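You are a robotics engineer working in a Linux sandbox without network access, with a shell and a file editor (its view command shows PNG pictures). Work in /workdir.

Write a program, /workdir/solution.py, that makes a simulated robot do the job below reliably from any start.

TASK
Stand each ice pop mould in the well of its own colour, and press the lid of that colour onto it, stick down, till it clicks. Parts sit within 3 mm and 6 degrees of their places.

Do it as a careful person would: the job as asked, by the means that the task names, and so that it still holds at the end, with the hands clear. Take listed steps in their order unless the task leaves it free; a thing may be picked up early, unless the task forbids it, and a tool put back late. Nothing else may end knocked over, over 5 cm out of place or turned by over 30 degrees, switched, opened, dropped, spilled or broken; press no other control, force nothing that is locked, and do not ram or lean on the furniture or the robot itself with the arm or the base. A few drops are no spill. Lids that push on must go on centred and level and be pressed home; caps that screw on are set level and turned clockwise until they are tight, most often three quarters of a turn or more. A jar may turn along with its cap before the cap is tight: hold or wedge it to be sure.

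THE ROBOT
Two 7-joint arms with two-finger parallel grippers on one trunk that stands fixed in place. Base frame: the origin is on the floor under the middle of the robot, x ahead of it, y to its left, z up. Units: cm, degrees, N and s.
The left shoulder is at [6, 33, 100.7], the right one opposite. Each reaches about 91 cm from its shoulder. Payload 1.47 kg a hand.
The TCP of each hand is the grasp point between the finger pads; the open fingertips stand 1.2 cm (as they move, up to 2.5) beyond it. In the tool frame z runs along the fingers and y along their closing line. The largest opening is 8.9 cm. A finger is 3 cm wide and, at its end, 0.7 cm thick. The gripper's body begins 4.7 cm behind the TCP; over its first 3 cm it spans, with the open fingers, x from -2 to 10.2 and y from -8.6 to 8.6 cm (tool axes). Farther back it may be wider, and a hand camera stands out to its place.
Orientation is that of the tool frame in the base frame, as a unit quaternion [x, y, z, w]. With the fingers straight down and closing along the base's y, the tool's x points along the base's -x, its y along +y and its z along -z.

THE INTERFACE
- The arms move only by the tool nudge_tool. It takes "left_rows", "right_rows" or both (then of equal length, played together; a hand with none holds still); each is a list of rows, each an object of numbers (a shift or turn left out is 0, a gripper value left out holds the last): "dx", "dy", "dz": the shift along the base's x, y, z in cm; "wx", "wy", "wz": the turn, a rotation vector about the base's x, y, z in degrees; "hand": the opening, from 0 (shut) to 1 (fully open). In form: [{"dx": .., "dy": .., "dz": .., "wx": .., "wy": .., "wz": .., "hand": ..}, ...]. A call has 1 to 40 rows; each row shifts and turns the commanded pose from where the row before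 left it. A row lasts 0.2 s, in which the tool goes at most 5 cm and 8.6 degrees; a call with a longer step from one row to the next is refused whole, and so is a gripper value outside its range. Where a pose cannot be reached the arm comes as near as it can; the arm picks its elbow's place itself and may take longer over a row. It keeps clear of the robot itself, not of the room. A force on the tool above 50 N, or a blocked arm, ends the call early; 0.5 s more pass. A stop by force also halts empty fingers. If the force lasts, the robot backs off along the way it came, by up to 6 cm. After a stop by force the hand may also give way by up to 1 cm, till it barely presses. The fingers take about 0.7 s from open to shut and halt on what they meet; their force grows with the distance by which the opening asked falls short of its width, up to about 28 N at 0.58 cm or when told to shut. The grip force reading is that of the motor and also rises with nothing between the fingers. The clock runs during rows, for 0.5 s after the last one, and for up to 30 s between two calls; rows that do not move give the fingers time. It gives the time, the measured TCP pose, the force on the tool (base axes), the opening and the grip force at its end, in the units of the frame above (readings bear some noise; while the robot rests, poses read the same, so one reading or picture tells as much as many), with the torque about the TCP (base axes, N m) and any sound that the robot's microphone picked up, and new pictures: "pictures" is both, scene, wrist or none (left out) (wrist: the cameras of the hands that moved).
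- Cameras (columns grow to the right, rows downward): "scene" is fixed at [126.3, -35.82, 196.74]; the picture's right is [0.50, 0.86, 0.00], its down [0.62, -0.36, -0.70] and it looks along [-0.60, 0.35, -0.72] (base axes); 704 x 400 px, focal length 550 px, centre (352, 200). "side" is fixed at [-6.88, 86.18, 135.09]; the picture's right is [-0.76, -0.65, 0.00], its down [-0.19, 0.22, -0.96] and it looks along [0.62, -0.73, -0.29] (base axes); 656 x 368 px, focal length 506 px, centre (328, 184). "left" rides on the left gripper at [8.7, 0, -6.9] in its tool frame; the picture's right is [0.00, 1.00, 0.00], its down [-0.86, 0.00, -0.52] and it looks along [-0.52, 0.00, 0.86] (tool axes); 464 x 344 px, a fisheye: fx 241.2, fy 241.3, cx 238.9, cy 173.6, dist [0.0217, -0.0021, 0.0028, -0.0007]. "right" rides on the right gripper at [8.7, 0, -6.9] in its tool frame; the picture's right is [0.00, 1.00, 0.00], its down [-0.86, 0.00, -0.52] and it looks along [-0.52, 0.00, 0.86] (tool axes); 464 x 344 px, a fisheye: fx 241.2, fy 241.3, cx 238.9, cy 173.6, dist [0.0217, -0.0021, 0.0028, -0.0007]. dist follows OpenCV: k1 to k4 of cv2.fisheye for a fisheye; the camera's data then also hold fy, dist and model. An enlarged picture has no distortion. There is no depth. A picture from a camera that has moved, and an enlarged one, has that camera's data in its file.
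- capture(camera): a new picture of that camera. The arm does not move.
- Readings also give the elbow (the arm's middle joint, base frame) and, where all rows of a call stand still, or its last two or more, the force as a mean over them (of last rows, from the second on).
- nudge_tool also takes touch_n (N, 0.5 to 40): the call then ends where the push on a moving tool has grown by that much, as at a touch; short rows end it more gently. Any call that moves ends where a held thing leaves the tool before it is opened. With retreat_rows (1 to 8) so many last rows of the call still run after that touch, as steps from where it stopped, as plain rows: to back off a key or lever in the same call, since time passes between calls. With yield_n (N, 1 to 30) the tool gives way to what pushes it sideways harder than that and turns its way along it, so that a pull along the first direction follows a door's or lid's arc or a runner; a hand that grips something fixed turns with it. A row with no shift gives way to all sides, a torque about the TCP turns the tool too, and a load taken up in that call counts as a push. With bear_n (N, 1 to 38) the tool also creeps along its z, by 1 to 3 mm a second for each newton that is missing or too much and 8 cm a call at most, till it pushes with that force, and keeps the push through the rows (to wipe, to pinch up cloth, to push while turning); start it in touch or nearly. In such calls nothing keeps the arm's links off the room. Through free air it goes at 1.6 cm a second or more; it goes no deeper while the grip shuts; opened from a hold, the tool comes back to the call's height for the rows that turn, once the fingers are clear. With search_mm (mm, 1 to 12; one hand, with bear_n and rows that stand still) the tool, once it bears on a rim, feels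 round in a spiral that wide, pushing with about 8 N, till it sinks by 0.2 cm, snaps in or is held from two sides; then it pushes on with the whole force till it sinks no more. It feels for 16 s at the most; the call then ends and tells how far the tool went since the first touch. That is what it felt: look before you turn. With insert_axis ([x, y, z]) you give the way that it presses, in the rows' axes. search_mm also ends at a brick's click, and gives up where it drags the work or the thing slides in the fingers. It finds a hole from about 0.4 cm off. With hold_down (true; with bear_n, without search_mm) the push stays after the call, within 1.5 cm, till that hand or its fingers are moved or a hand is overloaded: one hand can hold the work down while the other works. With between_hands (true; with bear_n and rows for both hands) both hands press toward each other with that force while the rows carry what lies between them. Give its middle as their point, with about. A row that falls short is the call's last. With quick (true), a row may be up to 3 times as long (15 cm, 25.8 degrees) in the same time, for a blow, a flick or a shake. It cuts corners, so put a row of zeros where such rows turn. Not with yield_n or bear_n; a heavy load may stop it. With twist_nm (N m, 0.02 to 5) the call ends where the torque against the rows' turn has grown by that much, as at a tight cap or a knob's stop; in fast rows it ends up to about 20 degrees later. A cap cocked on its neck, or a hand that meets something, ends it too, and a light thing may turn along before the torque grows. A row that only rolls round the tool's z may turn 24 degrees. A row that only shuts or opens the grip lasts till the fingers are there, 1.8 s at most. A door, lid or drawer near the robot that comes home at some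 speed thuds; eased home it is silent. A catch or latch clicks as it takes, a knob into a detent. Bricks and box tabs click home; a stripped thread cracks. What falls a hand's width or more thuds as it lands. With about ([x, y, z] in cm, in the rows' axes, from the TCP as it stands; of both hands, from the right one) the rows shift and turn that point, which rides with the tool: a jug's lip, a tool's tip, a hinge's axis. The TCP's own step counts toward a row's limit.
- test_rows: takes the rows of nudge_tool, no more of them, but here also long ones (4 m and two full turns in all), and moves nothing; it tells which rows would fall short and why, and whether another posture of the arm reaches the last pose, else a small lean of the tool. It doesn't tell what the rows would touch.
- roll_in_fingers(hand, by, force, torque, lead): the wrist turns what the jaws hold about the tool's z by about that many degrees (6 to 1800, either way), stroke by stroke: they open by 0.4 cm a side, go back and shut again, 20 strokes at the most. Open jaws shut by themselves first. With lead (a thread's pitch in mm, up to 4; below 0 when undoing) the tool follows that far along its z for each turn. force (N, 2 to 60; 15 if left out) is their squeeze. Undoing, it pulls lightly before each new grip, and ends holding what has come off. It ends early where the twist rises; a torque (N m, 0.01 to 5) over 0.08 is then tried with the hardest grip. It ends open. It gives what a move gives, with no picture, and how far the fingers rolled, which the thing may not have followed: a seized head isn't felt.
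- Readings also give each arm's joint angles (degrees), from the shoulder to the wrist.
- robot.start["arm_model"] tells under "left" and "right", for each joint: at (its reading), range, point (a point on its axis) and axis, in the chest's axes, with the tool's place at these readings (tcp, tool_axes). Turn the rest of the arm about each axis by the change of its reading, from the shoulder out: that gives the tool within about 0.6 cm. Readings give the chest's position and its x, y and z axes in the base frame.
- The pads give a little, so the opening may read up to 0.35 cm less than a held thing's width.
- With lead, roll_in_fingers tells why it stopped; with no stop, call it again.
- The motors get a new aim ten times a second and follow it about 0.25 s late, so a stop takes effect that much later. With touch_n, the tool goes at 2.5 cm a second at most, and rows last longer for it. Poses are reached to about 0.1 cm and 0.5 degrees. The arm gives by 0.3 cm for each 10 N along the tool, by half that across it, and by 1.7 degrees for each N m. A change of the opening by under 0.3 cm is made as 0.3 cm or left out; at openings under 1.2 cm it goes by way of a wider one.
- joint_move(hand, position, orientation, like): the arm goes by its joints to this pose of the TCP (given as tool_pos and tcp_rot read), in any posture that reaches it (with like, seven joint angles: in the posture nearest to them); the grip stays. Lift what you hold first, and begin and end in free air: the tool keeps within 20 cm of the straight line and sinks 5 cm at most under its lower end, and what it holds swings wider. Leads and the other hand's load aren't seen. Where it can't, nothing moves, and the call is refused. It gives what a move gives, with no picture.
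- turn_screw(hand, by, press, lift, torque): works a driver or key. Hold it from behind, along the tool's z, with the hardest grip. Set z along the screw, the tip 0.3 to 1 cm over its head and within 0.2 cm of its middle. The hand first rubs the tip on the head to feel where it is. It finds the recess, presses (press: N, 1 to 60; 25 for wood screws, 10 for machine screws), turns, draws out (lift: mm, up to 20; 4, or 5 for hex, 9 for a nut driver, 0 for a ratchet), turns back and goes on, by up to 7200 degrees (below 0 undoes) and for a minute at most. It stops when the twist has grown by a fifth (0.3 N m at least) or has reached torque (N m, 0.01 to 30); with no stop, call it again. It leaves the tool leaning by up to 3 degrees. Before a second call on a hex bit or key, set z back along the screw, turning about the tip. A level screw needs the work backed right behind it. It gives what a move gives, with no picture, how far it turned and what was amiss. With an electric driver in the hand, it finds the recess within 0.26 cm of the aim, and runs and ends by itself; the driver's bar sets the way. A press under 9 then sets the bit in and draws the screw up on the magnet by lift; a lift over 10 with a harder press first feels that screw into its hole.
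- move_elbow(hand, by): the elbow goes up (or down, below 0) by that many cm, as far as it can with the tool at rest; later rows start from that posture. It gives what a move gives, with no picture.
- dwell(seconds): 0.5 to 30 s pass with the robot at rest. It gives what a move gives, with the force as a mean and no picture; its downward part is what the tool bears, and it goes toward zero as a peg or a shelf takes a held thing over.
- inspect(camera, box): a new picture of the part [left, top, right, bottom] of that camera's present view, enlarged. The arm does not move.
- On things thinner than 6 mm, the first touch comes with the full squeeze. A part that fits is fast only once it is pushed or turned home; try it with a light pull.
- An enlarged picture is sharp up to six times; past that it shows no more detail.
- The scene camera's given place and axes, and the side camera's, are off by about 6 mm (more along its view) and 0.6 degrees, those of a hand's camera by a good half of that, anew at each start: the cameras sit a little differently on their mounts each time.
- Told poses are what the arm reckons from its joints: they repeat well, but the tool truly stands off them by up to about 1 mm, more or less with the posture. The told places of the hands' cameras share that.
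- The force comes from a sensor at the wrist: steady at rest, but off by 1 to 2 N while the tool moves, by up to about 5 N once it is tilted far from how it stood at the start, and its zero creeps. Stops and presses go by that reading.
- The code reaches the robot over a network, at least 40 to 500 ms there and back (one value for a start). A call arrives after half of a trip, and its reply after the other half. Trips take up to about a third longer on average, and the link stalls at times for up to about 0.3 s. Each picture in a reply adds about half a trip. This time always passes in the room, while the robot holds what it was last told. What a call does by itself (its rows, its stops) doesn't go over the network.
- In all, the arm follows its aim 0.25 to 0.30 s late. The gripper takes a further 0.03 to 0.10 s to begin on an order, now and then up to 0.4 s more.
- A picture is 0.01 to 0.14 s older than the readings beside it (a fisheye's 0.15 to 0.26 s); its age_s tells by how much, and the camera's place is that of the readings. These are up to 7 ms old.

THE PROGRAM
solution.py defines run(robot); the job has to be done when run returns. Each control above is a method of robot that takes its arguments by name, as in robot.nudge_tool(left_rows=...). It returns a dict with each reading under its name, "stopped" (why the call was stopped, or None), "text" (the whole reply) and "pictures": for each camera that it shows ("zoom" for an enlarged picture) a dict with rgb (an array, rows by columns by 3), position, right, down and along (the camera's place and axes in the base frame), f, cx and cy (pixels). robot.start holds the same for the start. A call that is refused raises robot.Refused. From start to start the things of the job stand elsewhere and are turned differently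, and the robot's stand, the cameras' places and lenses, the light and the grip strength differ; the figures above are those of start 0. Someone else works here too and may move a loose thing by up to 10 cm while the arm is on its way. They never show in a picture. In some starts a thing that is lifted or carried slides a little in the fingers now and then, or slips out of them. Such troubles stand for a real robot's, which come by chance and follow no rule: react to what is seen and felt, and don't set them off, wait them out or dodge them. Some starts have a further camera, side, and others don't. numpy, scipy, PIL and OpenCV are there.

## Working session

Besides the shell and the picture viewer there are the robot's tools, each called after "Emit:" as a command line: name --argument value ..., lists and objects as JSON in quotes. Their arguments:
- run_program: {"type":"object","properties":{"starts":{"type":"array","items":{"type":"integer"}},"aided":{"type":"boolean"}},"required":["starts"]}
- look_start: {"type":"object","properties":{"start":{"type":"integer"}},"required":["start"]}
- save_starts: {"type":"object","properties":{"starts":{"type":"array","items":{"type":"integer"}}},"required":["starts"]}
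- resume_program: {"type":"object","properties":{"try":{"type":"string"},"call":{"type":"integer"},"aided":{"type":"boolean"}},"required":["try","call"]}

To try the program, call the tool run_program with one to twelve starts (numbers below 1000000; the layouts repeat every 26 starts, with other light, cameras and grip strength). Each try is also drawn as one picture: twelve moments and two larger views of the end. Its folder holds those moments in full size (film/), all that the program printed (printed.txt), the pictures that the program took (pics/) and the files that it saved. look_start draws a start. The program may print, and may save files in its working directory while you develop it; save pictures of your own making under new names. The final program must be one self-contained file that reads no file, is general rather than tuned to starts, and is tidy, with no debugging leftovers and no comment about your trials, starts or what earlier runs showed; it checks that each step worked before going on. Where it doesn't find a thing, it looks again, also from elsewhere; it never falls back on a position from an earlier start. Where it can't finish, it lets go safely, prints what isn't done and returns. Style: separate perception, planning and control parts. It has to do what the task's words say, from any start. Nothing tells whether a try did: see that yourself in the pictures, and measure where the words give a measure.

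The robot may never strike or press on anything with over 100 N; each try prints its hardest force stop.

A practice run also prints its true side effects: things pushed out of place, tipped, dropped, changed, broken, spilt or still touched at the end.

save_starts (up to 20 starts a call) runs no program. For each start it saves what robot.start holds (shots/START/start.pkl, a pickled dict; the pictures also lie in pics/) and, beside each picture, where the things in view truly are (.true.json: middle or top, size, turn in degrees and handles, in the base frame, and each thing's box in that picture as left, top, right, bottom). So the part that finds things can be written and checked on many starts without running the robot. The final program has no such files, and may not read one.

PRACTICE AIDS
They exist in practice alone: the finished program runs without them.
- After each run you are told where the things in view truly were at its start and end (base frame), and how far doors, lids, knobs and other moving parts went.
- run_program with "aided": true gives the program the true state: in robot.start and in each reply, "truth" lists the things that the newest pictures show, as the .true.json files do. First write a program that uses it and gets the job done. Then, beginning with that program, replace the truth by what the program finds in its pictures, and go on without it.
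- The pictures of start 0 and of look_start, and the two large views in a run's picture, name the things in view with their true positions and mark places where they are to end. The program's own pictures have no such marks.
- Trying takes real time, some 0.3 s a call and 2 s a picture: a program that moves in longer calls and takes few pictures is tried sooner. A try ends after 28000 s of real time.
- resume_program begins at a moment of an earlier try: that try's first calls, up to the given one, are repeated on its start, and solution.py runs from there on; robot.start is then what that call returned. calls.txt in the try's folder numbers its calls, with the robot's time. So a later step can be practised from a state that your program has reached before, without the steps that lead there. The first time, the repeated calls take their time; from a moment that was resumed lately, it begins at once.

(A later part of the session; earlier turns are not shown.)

```bash
cd /workdir; cat src/e_arm.py src/f_room.py src/g_plan.py
```

```text
# =============================================================================
# Planning: the arms' kinematics
# =============================================================================

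class Arm:
    """Kinematics of one arm, for many postures at a time."""

    def __init__(self, start, side):
        model = start["arm_model"][side]
        chest = shift(*start["chest position"])
        chest[:3, :3] = np.array(start["chest axes"]).T
        self.rest, self.limits = np.array(model["at"]), np.array(model["range"])
        self.points, self.axes = apply(chest, model["point"]), unit(np.array(model["axis"]) @ chest[:3, :3].T)
        self.tool = shift(*apply(chest, model["tcp"]))
        self.tool[:3, :3] = Rotation.from_matrix(chest[:3, :3] @ np.array(model["tool_axes"]).T).as_matrix()
        self.shoulder = self.points[0]
        posture = np.array([-22.0, -12, 0, 88, 0, 100, 0])
        self.parked = self.forward(posture)[0][0], posture

    def may_reach(self, pose):
        return np.linalg.norm(pose[:3, 3] - 25 * pose[:3, 2] - self.shoulder) < 74

    def forward(self, joints):
        """Tool poses of the postures, and a point on each joint's axis and its direction."""
        joints = np.atleast_2d(joints)
        poses, points, axes = np.tile(np.eye(4), (len(joints), 1, 1)), [], []
        for point, axis, angles in zip(self.points, self.axes, np.radians(joints - self.rest).T):
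            points.append(poses[:, :3, :3] @ point + poses[:, :3, 3])
            axes.append(poses[:, :3, :3] @ axis)
            cross, angles = np.cross(np.eye(3), axis), angles[:, None, None]
            link = np.tile(np.eye(4), (len(joints), 1, 1))
            link[:, :3, :3] += np.sin(angles) * cross + (1 - np.cos(angles)) * (cross @ cross)
            link[:, :3, 3] = point - link[:, :3, :3] @ point
            poses = poses @ link
        return poses @ self.tool, np.stack(points, 1), np.stack(axes, 1)

    def sweep(self, start, end):
        """Tool poses on the joints' way from one posture to another."""
        count = int(np.abs((end - start) * [1, 1, 1, 1, 0.5, 0.5, 0.2]).max() / 1.5) + 2
        return self.forward(np.linspace(start, end, count))[0]

    def solve(self, poses):
        """Postures with the elbow straight up that reach the poses, and their strain."""
        poses = np.reshape(poses, (-1, 4, 4))
        wrist = poses[:, :3, 3] - 25 * poses[:, :3, 2] - self.shoulder
        joints = np.tile([0.0, 15, 0, 80, 0, 80, 0], (len(poses), 1))
        joints[:, 0] = np.degrees(np.arctan2(wrist[:, 1], wrist[:, 0])) * np.sign(self.axes[0, 2])
        for _ in range(28):
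            tools, points, axes = self.forward(joints)
            twist = Rotation.from_matrix(poses[:, :3, :3] @ tools[:, :3, :3].transpose(0, 2, 1)).as_rotvec()
            roll = (twist * axes[:, 6]).sum(1)
            error = np.c_[(poses[:, :3, 3] - tools[:, :3, 3]) / 30, twist]
            jacobian = np.concatenate([np.cross(axes, tools[:, None, :3, 3] - points) / 30, axes], 2)
            jacobian[:, 2] = 0
            normal = jacobian.transpose(0, 2, 1) @ jacobian + 1e-3 * np.eye(6)
            step = (jacobian @ np.linalg.solve(normal, error[..., None]))[..., 0]
            step *= np.minimum(1, 0.35 / np.maximum(np.abs(step[:, :6]).max(1, keepdims=True), 1e-9))
            step[np.abs(roll) > 0.8] = np.eye(7)[6] * roll[np.abs(roll) > 0.8, None]
            joints += np.degrees(step)
            joints[:, 3] = np.clip(joints[:, 3], 30, 175)
            if ((np.abs(step).max(1) < 1e-4) | (joints[:, 3] == 30)).all():
                break
        joints[:, 6] = wrapped(joints[:, 6])
        return joints, np.where(np.linalg.norm(error, axis=1) < 2e-3, self.strain(joints), np.inf)

    def strain(self, joints):
        """0 for an easy posture; more near a limit, the other shoulder, a stretched elbow or a straight wrist."""
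        to_limit = np.minimum(joints - self.limits[:, 0], self.limits[:, 1] - joints).min(1)
        slack = np.stack([(to_limit - 10) / 30, (joints[:, 3] - 42) / 25, (joints[:, 5] - 15) / 25,
                          (135 - np.abs(joints[:, 4])) / 30, (joints[:, 1] + 50) / 30, (68 - joints[:, 0]) / 15])
        return np.where(slack.min(0) < 0, np.inf, (np.maximum(1 - slack, 0) ** 2).sum(0))


# =============================================================================
# Planning: keeping clear
# =============================================================================

def surface_points(solids, spacing=0.5):
    """Points spread over the solids' surfaces."""
    points = []
    for solid in solids:
        lower, upper = (np.r_[ring, ring[:1]] for ring in (solid.lower, solid.upper))
        around = np.r_[0, np.cumsum(np.linalg.norm(np.diff(upper, axis=0), axis=1))]
        marks = np.arange(0, around[-1], spacing)
        lower, upper = (np.stack([np.interp(marks, around, axis) for axis in ring.T], 1) for ring in (lower, upper))
        shares = np.linspace(0, 1, int((upper[0, 2] - lower[0, 2]) / spacing) + 2)
        points += [lower + share * (upper - lower) for share in shares]
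        points += [(ring + ring.mean(0)) / 2 for ring in (lower, upper)]
    return np.concatenate(points)


SURFACES = {kind: surface_points(solids) for kind, solids in SHAPES.items()}
BOUNDS = {kind: np.array([(solid.corners.min(0), solid.corners.max(0)) for solid in solids])
          for kind, solids in SHAPES.items()}
PLATE_SURFACE = surface_points([PLATE])
BOX_CORNERS = np.array(list(itertools.product((0, 1), repeat=3)))


def corners_of(boxes):
    return boxes[:, BOX_CORNERS, [0, 1, 2]].reshape(-1, 3)


def hand_points(tool, opening):
    """Points spread over a hand's surface."""
    points = []
    for low, high in hand_boxes(opening):
        grid = np.stack(np.meshgrid(*[np.linspace(a, b, int((b - a) / 1.2) + 2) for a, b in zip(low, high)]), -1)
        points.append(grid[((grid == low) | (grid == high)).any(-1)])
    return apply(tool, np.concatenate(points))


def distance_to_points(boxes, pose, points, limit=3.0):
    """Least distance of the posed boxes from the points (below zero: they overlap), up to the limit."""
    local = (points - pose[:3, 3]) @ pose[:3, :3]
    local = local[((local > boxes[:, 0].min(0) - limit) & (local < boxes[:, 1].max(0) + limit)).all(1), None]
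    return np.maximum(boxes[:, 0] - local, local - boxes[:, 1]).max(2).min(initial=limit)


class Obstacles:
    """The table, the known parts and the unknown things that stand beyond them."""
    CLUTTER_HEIGHT = 11.5

    def __init__(self, scene, but=(), extra=np.zeros((0, 3))):
        self.table = scene.table
        self.far_edge = 0.0 if scene.zone is None else scene.zone[:, 0, 0].max() + 2.0
        points = [apply(piece.pose, SURFACES[piece.kind]) for piece in scene.pieces(but)]
        if scene.rack is not None and ("rack", None) not in but:
            points.append(apply(scene.rack, PLATE_SURFACE))
        self.points = np.concatenate(points + [extra])

    def ceiling(self, pose):
        """The height above which nothing stands near the pose."""
        near = np.linalg.norm(self.points[:, :2] - pose[:2, 3], axis=1) < 14
        return self.points[near & (self.points[:, 2] < self.table + 15), 2].max(initial=self.table + 10)

    def hand_clearance(self, tools, opening):
        boxes = hand_boxes(opening)
        lowest = (np.array(tools)[:, 2] @ np.c_[corners_of(boxes), np.ones(8 * len(boxes))].T).min()
        return min([lowest - self.table] + [distance_to_points(boxes, tool, self.points) for tool in tools])

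    def load_clearance(self, tools, load):
        return min(distance_to_points(BOUNDS[load.kind], tool @ load.pose, self.points) for tool in tools)

    def intrusion(self, tools, opening, load=None):
        """How far the hand or its load reaches in among the unknown things."""
        corners = corners_of(hand_boxes(opening))
        corners = corners if load is None else np.r_[corners, load.corners()]
        points = np.concatenate([apply(tool, corners) for tool in tools])
        return max(np.minimum(points[:, 0] - self.far_edge, 2 * (self.table + self.CLUTTER_HEIGHT - points[:, 2])).max(), 0)

    def passage(self, tools, opening, load=None):
        """Least clearance of a hand and its load that pass through free air."""
        clearance = self.hand_clearance(tools, opening)
        if load is not None:
            lowest = min(load.moved(tool).corners()[:, 2].min() for tool in tools)
            clearance = min(clearance, self.load_clearance(tools, load), lowest - self.table)
        return clearance


# =============================================================================
# Planning: grasps and the ways of the hands
# =============================================================================

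Grasp = namedtuple("Grasp", "cost pose width")  # the tool's pose in the part's frame
# A hand comes to the gate, where it looks, goes on to `above` and straight down to the work.
Visit = namedtuple("Visit", "cost posture gate above work")
Handover = namedtuple("Handover", "cost posture give gate grasp")
Fetch = namedtuple("Fetch", "cost hand grasp visit")

PICK_PLAY, RELEASE_PLAY = 2.0, 0.55  # by how much the fingers are wider than the part
TAKER_BACK = 7.0                     # how far off the lid the taking hand waits and looks


def grasp_family(cost, widths, tilts, height, depth=None):
    """Grasps across a part's sides and ends (widths), the tool tilted from the part's z.

    `height(reach)` is the TCP's place along z, given how far the fingertips reach along it.
    With `depth` the fingertips end that far beyond the part's axis, for a part that lies.
    """
    for spin, tilt in itertools.product(range(0, 360, 90), {sign * tilt for tilt in tilts for sign in (1, -1)}):
        across_ends = spin % 180 > 0
        sine, cosine = np.sin(np.radians(tilt)), np.cos(np.radians(tilt))
        if widths[across_ends] is None or tilt == -180:
            continue
        offset = 0.0 if depth is None else np.sign(sine) * (depth - 2.45 * abs(sine) - 1.5 * abs(cosine))
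        pose = turn(z=spin) @ shift(offset, 0, height(2.45 * abs(cosine) + 1.5 * abs(sine))) @ turn(y=tilt)
        yield Grasp(cost + 0.5 * across_ends + (2 * sine ** 2 if depth is None else 0.0), pose, widths[across_ends])


LEANS = np.array([0, 15, 28, 40])
GRASPS = {
    "mould": [*grasp_family(0.0, (2.74, 4.53), 180 - LEANS, lambda reach: MOULD_HEIGHT - 0.2),
              *grasp_family(2.0, (2.7, 4.45), (145, 135, 125), lambda reach: 7.3, depth=1.0),
              *grasp_family(2.0, (2.6, 4.3), (90,), lambda reach: 5.0, depth=0.9),
              *grasp_family(2.0, (2.3, 4.1), (45,), lambda reach: 1.5, depth=0.8)],
    "lid": [*grasp_family(0.0, (STICK_WIDTH, None), 180 - LEANS, lambda reach: LID_HEIGHT - 1.05),
            *grasp_family(0.0, (HANDLE_WIDTH, 3.72), LEANS, lambda reach: CAP_BACK - 0.2 - reach),
            *grasp_family(1.0, (3.48, 5.27), (70, 90, 110), lambda reach: CAP_LIP - 0.3, depth=1.3)],
}


def cheapest(plans):
    return min((plan for plan in plans if plan is not None), key=lambda plan: plan.cost, default=None)


def between(start, end, spacing=1.5):
    """Poses along the straight line from one pose to another."""
    step = step_between(start, end)
    shares = np.linspace(0, 1, int(np.linalg.norm(step[:3]) / spacing) + 2)
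    poses = np.array([turn(*share * step[3:]) @ start for share in shares])
    poses[:, :3, 3] = start[:3, 3] + shares[:, None] * step[:3]
    return poses


def load_of(part, grasp):
    """The part as the grasp holds it, in the tool's frame."""
    return Piece(*part, inverse(grasp.pose))


class Planner:
    """Chooses hands, grasps and ways. It reads the hands' state, and moves nothing."""

    def __init__(self, scene, hands):
        self.scene, self.hands = scene, hands

    def other(self, hand):
        return self.hands[1 - self.hands.index(hand)]

    # ---- through free air ----

    def routes(self, hand, pose, posture):
        """Clear ways for the arm's joints to take the hand to the pose, each a list of (pose, posture)."""
        other = self.other(hand)
        extra = [hand_points(other.pose, other.opening)] + [apply(piece.pose, SURFACES[piece.kind])
                                                            for piece in other.carried()]
        obstacles = Obstacles(self.scene, extra=np.concatenate(extra))
        vias = np.array([hand.pose, hand.arm.forward((hand.joints + posture) / 2)[0][0], pose])
        vias[1, :3, 3] = (hand.pose[:3, 3] + pose[:3, 3]) / 2
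        vias[:, :2, 3] += 5 * unit(hand.arm.shoulder[:2] - vias[:, :2, 3])
        vias[:, 2, 3] += 6
        first, middle, last = ([stop] if np.isfinite(strain) else [] for *stop, strain in zip(vias, *hand.arm.solve(vias)))
        narrow = []
        for stops in ([], middle, first, last, first + last, first + middle + last, first + [hand.arm.parked] + last):
            stops = stops + [(pose, posture)]
            corners = [hand.joints] + [stop[1] for stop in stops]
            legs = [hand.arm.sweep(start, end) for start, end in zip(corners, corners[1:])]
            if all(leg[:, 2, 3].min() > min(leg[0, 2, 3], leg[-1, 2, 3]) - 4.5 for leg in legs):
                tools = np.concatenate(legs)
                clearance = (obstacles.passage(tools, hand.opening, hand.load)
                             - obstacles.intrusion(tools, hand.opening, hand.load))
                if clearance > 1.4:
                    yield stops
                elif clearance > 0.5:
                    narrow.append((clearance, stops))
        yield from (stops for _, stops in sorted(narrow, key=lambda way: -way[0]))

    def viewpoints(self, hand, eyes, target):
        """Ways (cost, pose, posture) to look at the target from one of the eyes, the easiest first."""
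        poses = []
        for eye in eyes:
            along = unit(np.subtract(target, eye))
            right = unit(np.cross(along, [1, 0, 0]))
            camera = shift(*eye)
            camera[:3, :3] = np.c_[right, np.cross(along, right), along]
            poses += [camera @ turn(z=roll) @ inverse(CAMERA) for roll in range(0, 360, 30)]
        postures, strains = hand.arm.solve(poses)
        costs = strains + np.abs(postures - hand.joints).max(1) / 300
        obstacles = Obstacles(self.scene)
        return [(costs[k], poses[k], postures[k]) for k in np.argsort(costs) if np.isfinite(costs[k])
                and obstacles.passage([poses[k] @ shift(z=2)], hand.opening, hand.load) > 2
                and obstacles.intrusion([poses[k] @ shift(z=2)], hand.opening, hand.load) == 0]

    def calibration_stops(self, hand, count=5):
        """Stops from which the camera sees the rack, turned as differently as can be."""
        middle = self.scene.rack[:3, 3]
        eyes = [middle + [x, y, 31] for x in (-22, -11, 0, 9) for y in (-22, -11, 0, 11, 22)]
        options = self.viewpoints(hand, eyes, middle)
        options = [option for option in options if option[0] < options[0][0] + 1.0]
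        chosen = options[:1]
        while 0 < len(chosen) < count:
            chosen.append(max(options, key=lambda option: min(
                np.linalg.norm((option[1] @ CAMERA - taken[1] @ CAMERA)[:3, :3] * [1, 0, 3]) for taken in chosen)))
        return [option[1:] for option in sorted(chosen, key=lambda option: option[2][6])]

    # ---- down to the work ----

    def visit(self, hand, works, load, opening, around, socket=0.0, sight=None):
        """The best visit to one of the tool poses, with the load one way and open fingers the other.

        The load comes straight down from above the height `socket`. `sight` is a piece that
        the camera should see from the gate.
        """
        ways, fingers = [], corners_of(hand_boxes(opening))
        for work in works:
            if work[2, 2] > -0.5 or not hand.arm.may_reach(work):
                continue
            part, tips = load.moved(work).corners()[:, 2], apply(work, fingers)[:, 2].min()
            free = max(part.max() - tips, socket - part.min()) + 1.0
            full = max(around.ceiling(work) + 2.0 - min(part.min(), tips), free)
            inward = unit(hand.arm.shoulder[:2] - work[:2, 3])
            for pull, rise in ((0, full), (6, full), (6, (free + full) / 2), (6, free), (11, (free + full) / 2), (11, free)):
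                ways.append((shift(*pull * inward, full) @ work, shift(z=rise) @ work, work))
        if not ways:
            return None
        postures, strains = hand.arm.solve(ways)
        postures, ways = postures.reshape(-1, 3, 7), np.array(ways)
        costs = (strains.reshape(-1, 3) @ [0.4, 0.4, 0.7] + np.abs(postures[:, 0] - hand.joints).max(1) / 600
                 + 0.03 * np.linalg.norm(ways[:, 0, :3, 3] - ways[:, 1, :3, 3], axis=1))
        costs[np.abs(postures - postures[:, :1]).max((1, 2)) > 70] = np.inf
        best = None
        for k in np.argsort(costs):
            if costs[k] >= (np.inf if best is None else best.cost):
                break
            gate, above, work = ways[k]
            down, across = between(above, work), between(gate, above)
            tight = min(around.hand_clearance(down, opening), around.load_clearance(down, load))
            wide = around.passage(across, opening, load)
            if tight > (-0.15 if socket else 0.15) and wide > 0.7:
                cost = (costs[k] + 0.6 * max(1.0 - tight, 0) + 0.5 * max(1.8 - wide, 0)
                        + 0.3 * around.intrusion(ways[k], opening, load))
                if sight is not None:
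                    cost += 3 * self.unseen(sight, gate, opening, load if socket else None)
                best = cheapest([best, Visit(cost, postures[k, 0], gate, above, work)])
        return best

    def unseen(self, piece, tool, opening, load):
        """The share of the piece's rim that the camera can't see from the tool pose."""
        rim, camera = apply(piece.pose, piece.solids[0].upper), tool @ CAMERA
        pieces = self.scene.pieces(but=[piece.part]) + ([] if load is None else [load.moved(tool)])
        covered = hidden(rim, camera[:3, 3], hand_screens(tool, opening) + solids_of(pieces), 0.2)
        return (covered | (unit(rim - camera[:3, 3]) @ camera[:3, 2] < 0.8)).mean()

    def seat_visit(self, hand, load, width):
        """A visit that brings the load to its place."""
        seat = self.scene.seat(load.part)
        works = [seat.pose @ turn(z=spin) @ inverse(load.pose) for spin in (0, 180)]
        around = Obstacles(self.scene, but=[load.part, ("well", load.colour), ("mould", load.colour), ("rack", None)])
        if load.kind == "mould":
            return self.visit(hand, works, load, width + RELEASE_PLAY, around, self.scene.table + WELL_HEIGHT)
        mould = self.scene.seat(("mould", load.colour))
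        return self.visit(hand, works, load, width + RELEASE_PLAY, around, mould.corners()[:, 2].max(), mould)

    def free_spots(self, part, room):
        """Places on the table with that much room around them, those handy for both arms first."""
        outline = self.scene.zone[:, 0]
        grid = np.mgrid[outline[:, 0].min():outline[:, 0].max():2, outline[:, 1].min():outline[:, 1].max():2]
        points, spots = Obstacles(self.scene, but=[part]).points[:, :2], []
        for spot in sorted(grid.reshape(2, -1).T, key=lambda spot: np.hypot(spot[0], abs(spot[1]) + 30)):
            if (cv2.pointPolygonTest(self.scene.zone, tuple(spot), True) > room - 3
                    and np.linalg.norm(points - spot, axis=1).min() > room
                    and all(np.linalg.norm(spot - taken) > 5 for taken in spots)):
                spots.append(spot)
        return spots

    def rest_visits(self, hand, load, width):
        """Visits that put the load down on a free spot, standing if it can be."""
        around = Obstacles(self.scene, but=[load.part])
        for rest, room in zip(RESTS[load.kind], (5.0, 7.0)):
            for spot in self.free_spots(load.part, room)[:4]:
                bases = [shift(*spot, self.scene.table) @ turn(z=angle) @ rest for angle in range(0, 360, 30)]
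                visits = [self.visit(hand, [base @ turn(z=spin) @ inverse(load.pose) for spin in (0, 180)],
                                     load, width + PICK_PLAY, around) for base in bases]
                yield from sorted(filter(None, visits), key=lambda visit: visit.cost)[:4]

    # ---- from hand to hand ----

    def handover(self, giver, load, width, grasp):
        """Where the giver should hold the lid for the other hand to take it with the grasp."""
        taker, opening = self.other(giver), grasp.width + PICK_PLAY
        ahead = min(self.scene.zone[:, 0, 0].mean(), 58.0)
        axis = 90 if giver.side == "right" else -90
        lids = np.array([shift(ahead, 0, self.scene.table + rise) @ turn(z=swing) @ turn(x=axis + tip) @ turn(z=roll)
                         for rise in (22, 26) for swing in (-25, 0, 25) for tip in (-25, 0, 25)
                         for roll in range(0, 360, 45)])
        gives = lids @ inverse(load.pose)
        postures, strains = giver.arm.solve(gives)
        obstacles, best = Obstacles(self.scene, but=[load.part]), None
        giver_points = hand_points(inverse(load.pose), width + PICK_PLAY)
        for pose in (grasp.pose, turn(z=180) @ grasp.pose):
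            if distance_to_points(hand_boxes(opening), pose, giver_points) < 0.6:
                continue
            takes = np.stack([lids @ pose, lids @ pose @ shift(z=-TAKER_BACK)], 1)
            taker_postures, taker_strains = taker.arm.solve(takes)
            costs = (strains + taker_strains.reshape(-1, 2).max(1) + 0.08 * (lids[:, 2, 3] - lids[:, 2, 3].min())
                     + (np.abs(postures - giver.joints).sum(1) + np.abs(taker_postures[::2] - taker.arm.parked[1]).sum(1)) / 900)
            for k in np.argsort(costs):
                if costs[k] >= (np.inf if best is None else best.cost):
                    break
                if (obstacles.passage([gives[k], gives[k] @ shift(z=-TAKER_BACK)], width + PICK_PLAY, load) > 2.5
                        and obstacles.passage(takes[k], opening) > 2.5):
                    best = Handover(costs[k], postures[k], gives[k], takes[k, 1], grasp._replace(pose=pose))
        return best

    # ---- whole ways of a part ----

    def seat_grasps(self, hand, part):
        """The grasps with which the hand could seat the part, each with the whole cost, best first."""
        visits = [(grasp, self.seat_visit(hand, load_of(part, grasp), grasp.width)) for grasp in GRASPS[part[0]]
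                  if grasp.pose[0, 1] + grasp.pose[1, 1] > 0]  # the others are these, turned by half
        return sorted((grasp._replace(cost=grasp.cost + visit.cost) for grasp, visit in visits if visit),
                      key=lambda grasp: grasp.cost)

    def onward(self, hand, load, width, relays, takers):
        """The next step for a held part on a way with that many stops on the table, or None.

        `takers` holds for each hand its grasps for seating the part, if that is a lid.
        """
        if relays:
            return next((visit for visit in self.rest_visits(hand, load, width)
                         if self.fetch(load.moved(visit.work), relays - 1, takers, tries=1)), None)
        plan = self.seat_visit(hand, load, width)
        for grasp in takers[self.other(hand)][:4]:
            if plan is None:
                plan = self.handover(hand, load, width, grasp)
                plan = plan and plan._replace(cost=plan.cost + grasp.cost)
        return plan

    def fetch(self, piece, relays, takers, tries):
        """The best of so many picks that get the piece on a way with that many stops, or None."""
        around = Obstacles(self.scene, but=[piece.part])
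        picks = []
        for hand, grasp in itertools.product(self.hands, GRASPS[piece.kind]):
            if relays or piece.kind == "mould" or takers[hand] or takers[self.other(hand)]:
                visit = self.visit(hand, [piece.pose @ grasp.pose], load_of(piece.part, grasp),
                                   grasp.width + PICK_PLAY, around, sight=piece)
                picks += [Fetch(grasp.cost + visit.cost, hand, grasp, visit)] if visit else []
        plans = []
        for pick in sorted(picks, key=lambda pick: pick.cost):
            step = self.onward(pick.hand, load_of(piece.part, pick.grasp), pick.grasp.width, relays, takers)
            plans += [pick._replace(cost=pick.cost + step.cost)] if step else []
            if len(plans) == tries:
                break
        return cheapest(plans)

    def next_step(self, part):
        """What to do next for the part, and whether that is a stop on the table; None if there is no way."""
        takers = {hand: self.seat_grasps(hand, part) if part[0] == "lid" else [] for hand in self.hands}
        holder = next((hand for hand in self.hands if hand.load is not None), None)
        for relays in range(3):
            if holder is None:
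                plan = self.fetch(self.scene.loose[part], relays, takers, tries=1 if relays else 8)
            else:
                plan = self.onward(holder, holder.load, holder.opening, relays, takers)
            if plan is not None:
                return plan, relays > 0
        return None, False
```

```bash
cd /workdir; cat src/h_hand.py src/i_job.py; cat dev/hook.py dev/h.py dev/build.sh dev/dry.py
```

```text
# =============================================================================
# Control: one hand
# =============================================================================

class Setback(Exception):
    """A step did not work out; the job looks at the table again and goes on from there."""


class Hand:
    """Moves one hand and keeps track of its pose and of what it holds."""
    GIVE = np.array([0.015, 0.015, 0.03])  # cm for each N, along the tool's axes

    def __init__(self, robot, side):
        self.robot, self.side = robot, side
        self.arm = Arm(robot.start, side)
        self.lens = View(robot.start["pictures"][side])
        self.mount = None     # correction of the camera's told pose, once it is calibrated
        self.load = None      # the held piece, in the tool's frame
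        self.held_width = 0.0
        self.way_out = []     # poses by which the hand leaves its present work
        self.read(robot.start)
        self.pose = self.measured

    def read(self, reply):
        self.joints, self.force, self.opening, position, rotation = (
            np.array(reply[f"{self.side}_{name}"], float)[()]
            for name in ("joint angles", "wrist_force", "opening", "tool_pos", "tcp_rot"))
        self.measured = shift(*position)
        self.measured[:3, :3] = Rotation.from_quat(rotation).as_matrix()
        self.settled = False

    def command(self, target, control, **arguments):
        """Call a control that is to end at the target pose; returns its reply."""
        reply = control(**arguments)
        self.read(reply)
        self.pose = self.measured if reply["stopped"] else target
        if self.load is not None and self.opening < 0.45 * self.held_width:
            lost, self.load = self.load, None
            raise Setback(f"the {lost.colour} {lost.kind} slipped out of the {self.side} hand")
        return reply

    def nudge(self, target, pace=2.5, still=0, **options):
        """Go straight to the target at that many cm a row, and stay for `still` rows."""
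        step = step_between(self.pose, target)
        count = int(min(max(np.linalg.norm(step[:3]) / pace, np.linalg.norm(step[3:]) / 5), 36)) + 1
        row = dict(zip(("dx", "dy", "dz", "wx", "wy", "wz"), map(float, step / count)))
        options[f"{self.side}_rows"] = [row] * count + [{}] * still
        return self.command(target, self.robot.nudge_tool, **options)

    def expect(self, target):
        distance, angle = gap_between(self.measured, target)
        if distance > 0.8 or angle > 3:
            self.pose = self.measured
            raise Setback(f"the {self.side} hand stopped {distance:.1f} cm and {angle:.0f} degrees short")

    def move(self, target, pace=2.5):
        self.nudge(target, pace)
        self.expect(target)

    def travel(self, stops):
        """Go by the joints from stop to stop; returns whether the robot took that way."""
        for pose, posture in stops:
            try:
                self.command(pose, self.robot.joint_move, hand=self.side, position=pose[:3, 3].tolist(),
                             orientation=Rotation.from_matrix(pose[:3, :3]).as_quat().tolist(), like=posture.tolist())
            except self.robot.Refused:
                return False
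            self.expect(pose)
        return True

    def feel(self, target, touch=3.0):
        """Go straight toward the target till something is in the way; returns how much of the way is left."""
        for _ in range(3):
            start = self.pose
            if not self.nudge(target, pace=0.5, touch_n=touch)["stopped"]:
                self.expect(target)
                return 0.0
            left = gap_between(self.pose, target)[0]
            if left < 0.9 or gap_between(start, self.pose)[0] < 0.25:
                break
        return left

    def back_out(self):
        while self.way_out:
            self.move(self.way_out.pop(0))

    def set_fingers(self, opening):
        rows = [{"hand": float(min(opening / FULL_OPENING, 1.0))}]
        self.command(self.pose, self.robot.nudge_tool, **{f"{self.side}_rows": rows})

    def open(self, opening):
        self.load = None
        if abs(self.opening - min(opening, FULL_OPENING)) > 0.3:
            self.set_fingers(opening)

    def grip(self, load, width):
        """Shut the fingers on the load; they open again if they don't meet its width."""
        self.set_fingers(0.0)
        if not max(width - 0.5, 0.5 * width) < self.opening < width + 0.45:
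            met = self.opening
            self.open(width + PICK_PLAY)
            raise Setback(f"the fingers shut to {met:.1f} cm on the {load.colour} {load.kind}")
        self.load, self.held_width = load, self.opening

    def force_at_rest(self):
        self.nudge(self.pose, still=2)
        return self.force

    def press_till_click(self, direction, zero):
        """Push along the direction, harder step by step and never sideways; returns whether it clicked."""
        axes = self.pose[:3, :3]
        give, clicked = axes @ np.diag(self.GIVE) @ axes.T, False
        for push in (8, 15, 21, 26, 31, 35, 39, 42, 42):
            excess = self.force - zero + push * direction
            reply = self.nudge(shift(*give @ excess) @ self.pose, still=2)
            clicked = "snap" in reply["text"] or "click" in reply["text"]
            if clicked or reply["stopped"]:
                break
        self.nudge(shift(*give @ (self.force - zero + direction)) @ self.pose)
        return clicked

    def look(self, points=None, screens=()):
        """A view from the hand's camera: all of it, or enlarged around the points."""
        if not self.settled:
            time.sleep(0.4)
            self.settled = True
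        mount = np.eye(4) if self.mount is None else self.mount
        if points is None:
            picture = self.robot.capture(camera=self.side)["pictures"][self.side]
        else:
            pixels = self.lens.project(points, self.pose @ CAMERA @ mount)
            half = np.clip(0.55 * np.ptp(pixels, axis=0).max() + 14, 40, self.lens.size.min() // 2 - 1)
            middle = np.clip((pixels.min(0) + pixels.max(0)) / 2, half, self.lens.size - half)
            corner, size = (middle - half).astype(int), int(2 * half)
            picture = self.robot.inspect(camera=self.side, box=[*corner.tolist(), *(corner + size).tolist()])["pictures"]["zoom"]
        self.pose = camera_pose(picture) @ inverse(CAMERA)
        return View(picture, mount, hand_screens(self.pose, self.opening) + list(screens))

    def carried(self):
        """The held piece in the base frame, as a list."""
        return [] if self.load is None else [self.load.moved(self.pose)]


# =============================================================================
# Control: the job
# =============================================================================

class Job:
    SETBACKS, STEPS = 6, 24  # how many of each one part may take
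    # Where the camera looks over the table from (x, y), and where it looks again if need be.
    LOOKOUTS = (((48, 30), (50, 10), (50, -10), (48, -30)),
                ((62, 42), (38, 45), (62, 18), (62, -18), (38, -48), (62, -45)))

    def __init__(self, robot):
        self.hands = [Hand(robot, side) for side in HANDS]
        self.scene = Scene()
        self.planner = Planner(self.scene, self.hands)

    @property
    def holder(self):
        return next((hand for hand in self.hands if hand.load is not None), None)

    # ---- moving ----

    def travel(self, hand, pose, posture):
        if max(gap_between(hand.pose, pose)) < 0.8:
            return
        for refusals in range(4):
            stops = next(itertools.islice(self.planner.routes(hand, pose, posture), refusals, None), None)
            if stops is not None and hand.travel(stops):
                return
        raise Setback(f"the {hand.side} hand has no clear way")

    def park(self, hand):
        self.travel(hand, *hand.arm.parked)

    def go_alone(self, hand, pose, posture):
        self.park(self.planner.other(hand))
        self.travel(hand, pose, posture)

    # ---- looking ----

    def look_around(self, lookouts):
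        views, table = [], self.scene.table
        for x, y in lookouts:
            hand = self.holder or self.hands[y < 0]
            options = self.planner.viewpoints(hand, [(x, y, table + 38), (x - 8, y, table + 36)], (max(x, 58), y, table))
            if options:
                self.go_alone(hand, *options[0][1:])
                views.append((hand, hand.look(screens=solids_of(hand.carried()))))
        return views

    def calibrate(self, hand):
        views = []
        for stop in self.planner.calibration_stops(hand):
            self.go_alone(hand, *stop)
            views.append(hand.look(np.concatenate([well.corners() for well in placed(WELLS, self.scene.rack)])))
        if len(views) < 3:
            raise Setback(f"the {hand.side} camera can't get a view of the rack")
        rough = Search(views).polish(WELLS, self.scene.rack, np.diag([0.4, 0.4, 0.3, 0, 0, 2])[[0, 1, 2, 5]])
        mount, rack, share = calibrate(views, rough, [])
        if share < MEASURED:
            raise Setback(f"the {hand.side} camera's views of the rack don't agree")
        hand.mount, self.scene.rack = mount, rack

    def survey(self):
        """Find the rack and all parts; the cameras are calibrated on the rack the first time."""
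        views, missing = [], None
        for lookouts in self.LOOKOUTS:
            views += self.look_around(lookouts)
            if not self.scene.find_rack([view for _, view in views]):
                continue
            for hand in self.hands[::-1]:
                if hand.mount is None:
                    self.calibrate(hand)
            for hand, view in views:
                view.pose = view.told @ hand.mount
            wanted = [part for part in PARTS if self.holder is None or part != self.holder.load.part]
            missing = self.scene.find_parts([view for _, view in views], wanted)
            if not missing:
                break
        if missing is None:
            raise Setback("the rack is not to be seen")
        if self.scene.zone is None:
            self.scene.mark_zone()

    def check_surroundings(self, hand):
        for kind, colour in self.scene.gone(hand.look(screens=solids_of(hand.carried()))):
            raise Setback(f"the {colour} {kind} is no longer where it was")

    def check_load(self, hand):
        """Measure how the held part sits in the fingers."""
        view = hand.look(hand.carried()[0].corners())
        load = measure_load(view, hand.pose, hand.load, self.scene.pieces())
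        if load is None:
            raise Setback(f"the {hand.load.colour} {hand.load.kind} isn't seen in the fingers as it should be")
        hand.load = load

    # ---- the steps ----

    @staticmethod
    def approach(hand, visit, work):
        """Go from the gate to above the corrected work pose, unless that needs a new plan."""
        distance, angle = gap_between(visit.work, work)
        if distance > 1.2 or angle > 12:
            return False
        above = shift(*visit.above[:3, 3] - visit.work[:3, 3]) @ work
        gate = hand.pose
        hand.move(above)
        hand.way_out = [above, gate] if gap_between(above, gate)[0] > 2 else [above]
        return True

    def pick(self, part, fetch):
        hand, grasp = fetch.hand, fetch.grasp
        hand.open(grasp.width + PICK_PLAY)
        self.go_alone(hand, fetch.visit.gate, fetch.visit.posture)
        self.check_surroundings(hand)
        if not self.scene.measure_loose(hand.look(self.scene.loose[part].corners()), part):
            raise Setback(f"the {part[1]} {part[0]} isn't seen where it was")
        work = self.scene.loose[part].pose @ grasp.pose
        if self.approach(hand, fetch.visit, work):
            if hand.feel(work) > 0.3:
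                raise Setback("the fingers met something on their way down")
            hand.grip(load_of(part, grasp), grasp.width)
            del self.scene.loose[part]
            hand.back_out()

    def pass_over(self, plan):
        giver, grasp = self.holder, plan.grasp
        taker = self.planner.other(giver)
        taker.open(grasp.width + PICK_PLAY)
        self.go_alone(giver, plan.give, plan.posture)
        self.check_load(giver)
        lid, = giver.carried()
        gate = lid.pose @ grasp.pose @ shift(z=-TAKER_BACK)
        (posture,), (strain,) = taker.arm.solve(gate)
        if not np.isfinite(strain) or gap_between(gate, plan.gate)[0] > 4:
            return
        self.travel(taker, gate, posture)
        view = taker.look(lid.corners(), hand_screens(giver.pose, giver.opening))
        pose, share = measure([view], [Piece(*lid.part)], lid.pose, [0.15, 0.15, 0.15, 1, 1, 2])
        if share < MEASURED:
            raise Setback(f"the {taker.side} hand doesn't see the lid that it is to take")
        take = pose @ grasp.pose
        taker.way_out = [gate]
        taker.move(take @ shift(z=-4.5))
        if taker.feel(take) > 0.3:
            raise Setback("the fingers met something on their way to the handle")
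        taker.grip(load_of(lid.part, grasp), grasp.width)
        taker.way_out, giver.way_out = [], [giver.pose @ shift(z=-TAKER_BACK)]
        giver.open(giver.opening + PICK_PLAY)
        giver.back_out()
        self.park(giver)

    def lower(self, hand, work, slack):
        """Lower the load till it touches, which has to be about at the work pose."""
        beyond = 0.5
        height = hand.feel(shift(z=-beyond) @ work) - beyond
        if height > slack:
            raise Setback(f"the {hand.load.colour} {hand.load.kind} met something {height:.1f} cm too high")

    def put_down(self, visit):
        hand = self.holder
        piece = hand.load.moved(visit.work)
        self.go_alone(hand, visit.gate, visit.posture)
        self.check_surroundings(hand)
        self.check_load(hand)
        work = piece.pose @ inverse(hand.load.pose)
        if self.approach(hand, visit, work):
            self.lower(hand, work, 0.6)
            hand.open(hand.opening + PICK_PLAY)
            self.scene.loose[piece.part] = piece
            hand.back_out()

    def seat(self, visit):
        hand, scene = self.holder, self.scene
        part = hand.load.part
        within = inverse(scene.seat(part).pose) @ visit.work @ hand.load.pose  # one way round or the other
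        self.go_alone(hand, visit.gate, visit.posture)
        self.check_surroundings(hand)
        self.check_load(hand)
        if part[0] == "mould":
            view = hand.look(np.concatenate([well.corners() for well in placed(WELLS, scene.rack)]))
            if not scene.measure_rack(view, hand.carried()):
                raise Setback("the rack isn't seen where it was")
            place = scene.seat(part).pose
        else:
            mould = scene.seat(("mould", part[1]))
            view = hand.look(apply(mould.pose, mould.solids[0].upper))
            found = scene.measure_seated(view, mould.part, hand.carried())
            if found is None:
                raise Setback(f"the {part[1]} mould isn't seen in its well")
            place = found @ shift(z=MOULD_HEIGHT + LID_TOUCH) @ turn(x=180)
        work = place @ within @ inverse(hand.load.pose)
        if not self.approach(hand, visit, work):
            return
        zero = hand.force_at_rest()
        self.lower(hand, work, 0.6)
        if part[0] == "lid" and not hand.press_till_click(place[:3, 2], zero):
            raise Setback(f"the {part[1]} lid didn't click")
        hand.open(hand.opening + RELEASE_PLAY)
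        scene.seated.add(part)
        hand.back_out()
        if scene.measure_seated(hand.look(scene.seat(part).corners()), part, []) is None:
            raise Setback(f"the {part[1]} {part[0]} isn't seen in its place")

    def advance(self, part):
        """Take the next step for the part."""
        plan, relay = self.planner.next_step(part)
        if plan is None:
            raise Setback(f"there is no way to get the {part[1]} {part[0]} to its place")
        if isinstance(plan, Fetch):
            self.pick(part, plan)
        elif isinstance(plan, Handover):
            self.pass_over(plan)
        elif relay:
            self.put_down(plan)
        else:
            self.seat(plan)

    def run(self):
        steps, setbacks, surveyed = Counter(), Counter(), False
        while setbacks[None] < self.SETBACKS:
            part = None
            try:
                for hand in self.hands:
                    hand.back_out()
                if not surveyed:
                    self.survey()
                    surveyed = True
                ready = [part for part in PARTS if part in self.scene.loose and steps[part] < self.STEPS
                         and setbacks[part] < self.SETBACKS
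                         and (part[0] == "mould" or ("mould", part[1]) in self.scene.seated)]
                if self.holder is None and not ready:
                    break
                part = ready[0] if self.holder is None else self.holder.load.part
                if steps[part] > self.STEPS or setbacks[part] > self.SETBACKS:
                    break
                steps[part] += 1
                self.advance(part)
            except Setback as setback:
                print(f"Setback: {setback}.")
                setbacks[part] += 1
                surveyed = False
        for hand in self.hands:
            self.park(hand)
        return [part for part in PARTS if part not in self.scene.seated]


def run(robot):
    undone = Job(robot).run()
    print("Not done: " + ", ".join(f"{colour} {kind}" for kind, colour in undone) if undone else "All done.")


# ---- development hook (not part of the final program) ----
import pickle, sys, traceback
np.set_printoptions(suppress=True, precision=2, linewidth=200)
LOG = []
def six(T): return np.r_[T[:3,3],Rotation.from_matrix(T[:3,:3]).as_rotvec(degrees=True)]
NOW = [0.0, 0]; PICS = [-1]
def say(*a): print('%6.1f c%d' % tuple(NOW), *a)
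class Spy:
    def __init__(s, r): s.r = r; s.start = r.start; s.Refused = r.Refused
    def __getattr__(s, n):
        def f(**k):
            try: x = getattr(s.r, n)(**k)
            except s.r.Refused as e: say('REFUSED', n, e); raise
            NOW[1] += 1; PICS[0] += n in ('capture', 'inspect')
            if 'time' in x: NOW[0] = x['time']
            ls = [l for l in x['text'].split('\n') if 'heard' in l]
            if ls or (x['stopped'] and 'as much as was asked' not in x['stopped']): say('  !', n, ls, x['stopped'])
            return x
        return f
_vi = View.__init__
def vi(s, picture, *a, **k):
    _vi(s, picture, *a, **k); s.call = PICS[0]; s.meta = {q: v for q, v in picture.items() if q != 'rgb'}
View.__init__ = vi
def vrec(v): return dict(call=v.call, meta=v.meta, mount=inverse(v.told) @ v.pose, screens=[((so.lower, so.upper), p) for so, p in v.screens])
def prec(ps): return [(p.kind, p.colour, p.pose) for p in ps]
_measure = measure
def measure(views, body, pose, spread, others=(), **k):
    r = _measure(views, body, pose, spread, others, **k)
    LOG.append(dict(what='measure', by=sys._getframe(1).f_code.co_name, views=[vrec(v) for v in views], body=prec(body), pose=pose, spread=spread, others=prec(others), result=r))
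    say('   measure', sys._getframe(1).f_code.co_name, body[0].part, 'p%d' % views[0].call, six(inverse(pose) @ r[0]), '%.2f' % r[1])
    return r
_calibrate = calibrate
def calibrate(views, rack, others):
    r = _calibrate(views, rack, others)
    LOG.append(dict(what='calibrate', views=[vrec(v) for v in views], pose=rack, result=r))
    say('calibrate', six(r[0]), six(r[1]), '%.2f' % r[2], 'from', six(rack)); return r
_fp = Scene.find_parts
def fp(s, views, wanted):
    seated = set(s.seated); t = time.process_time(); r = _fp(s, views, wanted)
    LOG.append(dict(what='parts', views=[vrec(v) for v in views], rack=s.rack, seated=seated, wanted=wanted, loose=prec(s.loose.values())))
    say('parts: missing', r, 'seated', sorted(s.seated), 'cpu %.1f' % (time.process_time() - t))
    for p in s.loose.values(): print('      ', p.part, p.pose[:3, 3], 'axis', p.pose[:3, 2], 'yaw %.0f' % heading(p.pose))
    return r
Scene.find_parts = fp
_ns = Planner.next_step
def ns(s, part):
    t = time.process_time(); plan, relay = _ns(s, part)
    d = ''
    if isinstance(plan, Fetch): d = (plan.hand.side, plan.grasp.width, plan.visit.work[:3, 3], plan.visit.work[:3, 0], plan.visit.work[:3, 2], plan.visit.gate[:3, 3], plan.visit.posture.round())
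    if isinstance(plan, Visit): d = (plan.work[:3, 3], plan.work[:3, 0], plan.work[:3, 2], plan.gate[:3, 3], plan.posture.round())
    if isinstance(plan, Handover): d = (plan.grasp.width, plan.grasp.pose[:3, 2], plan.give[:3, 3], plan.give[:3, 2], plan.posture.round())
    say('PLAN', part, type(plan).__name__, 'relay' * relay, plan and '%.2f' % plan.cost, *d, 'cpu %.1f' % (time.process_time() - t))
    return plan, relay
Planner.next_step = ns
def wrap(name, show):
    old = getattr(Hand, name)
    def new(s, *a, **k):
        r = old(s, *a, **k); show(s, r, *a); return r
    setattr(Hand, name, new)
wrap('feel', lambda s, r, t, *a: say('   feel left %.2f' % r, 'off', step_between(t, s.measured)))
wrap('grip', lambda s, r, l, w: say('   grip %.2f of %.2f' % (s.opening, w), s.force))
_nudge = Hand.nudge
def nudge(s, *a, **k):
    r = _nudge(s, *a, **k)
    if sys._getframe(1).f_code.co_name == 'press_till_click': say('     press', s.measured[:3, 3], s.force, s.opening)
    return r
Hand.nudge = nudge
_travel = Hand.travel
def travel(s, stops):
    if len(stops) > 1: say('   via', len(stops) - 1)
    q = s.joints; r = _travel(s, stops)
    d = s.joints - stops[-1][1]
    if not r or max(abs(d[0] + d[2]), abs(d[[1, 3, 4, 5, 6]]).max()) > 8: say('   POSTURE', s.side, q, s.joints, [x[1] for x in stops])
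    return r
Hand.travel = travel
_run = run
def run(robot):
    try: _run(Spy(robot))
    except Exception: traceback.print_exc(file=sys.stdout)
    say('cpu', time.process_time())
    pickle.dump(LOG, open('log.pkl', 'wb'))
import glob,pickle,time,sys
exec(''.join(open(f).read() for f in sorted(glob.glob('/workdir/src/[a-z]_*.py'))))
from PIL import Image
np.set_printoptions(suppress=True,precision=2,linewidth=170)
def overlay(v,pieces,others=(),sc=1.5,reach=.1):
    im=cv2.resize(v.rgb,None,fx=sc,fy=sc,interpolation=cv2.INTER_CUBIC)
    for p in pieces:
        P,k,n=edge_points(v,p,list(pieces)+list(others))
        for q,kk in zip(v.project(P),k): cv2.circle(im,tuple(np.round((q+.5)*sc-.5).astype(int)),1,[(0,255,255),(255,255,255),(255,255,255),(0,255,0)][kk],-1)
    return im
def sheet(ims,cols,out='/workdir/tmp/m.png'):
    h=max(i.shape[0] for i in ims);w=max(i.shape[1] for i in ims)
    W=np.zeros((h*((len(ims)+cols-1)//cols),w*cols,3),np.uint8)
    for k,i in enumerate(ims): W[(k//cols)*h:(k//cols)*h+i.shape[0],(k%cols)*w:(k%cols)*w+i.shape[1]]=i
    Image.fromarray(W).save(out)
def six(T): return np.r_[T[:3,3],Rotation.from_matrix(T[:3,:3]).as_rotvec(degrees=True)]
import json,os
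def pic(run,call):
    f=sorted((f for f in glob.glob(f'/workdir/runs/{run}*/pics/*.png') if not os.path.basename(f).startswith('000_')),key=lambda f:int(os.path.basename(f).split('_')[0]))[call]
    d=json.load(open(f[:-3]+'json')); d['rgb']=np.array(Image.open(f).convert('RGB')); return d
def logof(run): return pickle.load(open(glob.glob(f'/workdir/runs/{run}*/log.pkl')[0],'rb'))
class Scr(Solid):
    def __init__(s,lo,up):
        Solid.__init__(s,(lo[:,0].max(),lo[:,1].max(),.05,lo[0,2]),(up[:,0].max(),up[:,1].max(),.05,up[0,2]))
def viewof(run,r):
    d=dict(r['meta']); d['rgb']=pic(run,r['call'])['rgb']
    return View(d,r['mount'],[(Scr(*so),p) for so,p in r['screens']])
def pcs(l): return [Piece(*x) for x in l]
PAL=np.array([(255,130,200),(40,80,255),(0,200,0),(255,255,0),(220,0,0),(120,90,60),(230,230,230),(0,0,0)],np.uint8)
#!/bin/bash
# build.sh [extra files]: solution.py = src + extras
cd /workdir; cat src/[a-z]_*.py "$@" > solution.py; python -m py_compile solution.py && wc -l solution.py
exec(open('/workdir/dev/h.py').read())
class FH:
    def __init__(s,start,side):
        s.side=side; s.arm=Arm(start,side); s.pose,s.joints=s.arm.parked; s.opening=4.; s.load=None
    def carried(s): return [] if s.load is None else [s.load.moved(s.pose)]
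def lean(T): return round(np.degrees(np.arccos(np.clip(-T[2,2],-1,1))))
def dry(lay,start,verbose=False,parts=PARTS,seated=(),zone=None):
    sc=Scene(); sc.rack=lay['rack']; sc.loose={p:Piece(*p,lay[p]) for p in PARTS if p in lay}; sc.mark_zone()
    if zone is not None: sc.zone=zone
    for p in seated: sc.seated.add(p); sc.loose.pop(p,None)
    H=[FH(start,s) for s in HANDS]; pl=Planner(sc,H); out=[]; ok=True
    def go(h,pose,q):
        if np.abs(q-h.joints).max()<1: return ''
        r=next(pl.routes(h,pose,q),None); h.pose,h.joints=pose,q
        return '!NOROUTE' if r is None else '~'*(len(r)-1)
    def alone(h,pose,q): o=pl.other(h); return go(o,*o.arm.parked)+go(h,pose,q)
    for part in parts:
        if part not in sc.loose: continue
        txt=part[0][0]+part[1][0]+':'
        for n in range(10):
            plan,relay=pl.next_step(part)
            hold=next((h for h in H if h.load),None)
            if plan is None:
                txt+=' !NONE'; ok=False
                for h in H: h.load=None
                break
            if isinstance(plan,Fetch):
                h=plan.hand; h.opening=plan.grasp.width+2; txt+=alone(h,plan.visit.gate,plan.visit.posture)
                txt+=' %s%s%d'%(h.side[0].upper(),'e' if plan.grasp.width>3.6 else 's',lean(plan.visit.work))
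                h.load=load_of(part,plan.grasp); h.opening=plan.grasp.width; del sc.loose[part]
            elif isinstance(plan,Handover):
                t=pl.other(hold); t.opening=plan.grasp.width+2
                txt+=alone(hold,plan.give,plan.posture)+go(t,plan.gate,t.arm.solve(plan.gate)[0][0])+'>'
                t.pose=plan.gate@shift(z=7); t.joints=t.arm.solve(t.pose)[0][0]; t.load=load_of(part,plan.grasp); t.opening=plan.grasp.width
                hold.load=None; hold.opening+=2; hold.pose=hold.pose@shift(z=-7); hold.joints=hold.arm.solve(hold.pose)[0][0]
                txt+=go(hold,*hold.arm.parked)+('e' if plan.grasp.width>3.6 else 's')
            else:
                txt+=alone(hold,plan.gate,plan.posture); piece=hold.load.moved(plan.work); hold.load=None
                txt+=' %s%d(%.1f)'%('RELAY' if relay else '',lean(plan.work),plan.cost)
                if relay: sc.loose[part]=piece
                else: sc.seated.add(part); break
        else: txt+=' !LOOP'; ok=False
        out.append(txt)
    return ok and not any('!' in t for t in out),out
if __name__=='__main__':
    L=pickle.load(open(sys.argv[1],'rb'))
    for i in map(int,sys.argv[2:]):
        t=time.time(); ok,out=dry(L[i],pickle.load(open(f'/workdir/shots/{i%20}/start.pkl','rb')))
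        print(i,ok,'%.0fs'%(time.time()-t),L[i]['rack'][:2,3].round(),round(heading(L[i]['rack'])),' | '.join(out),flush=True)
```

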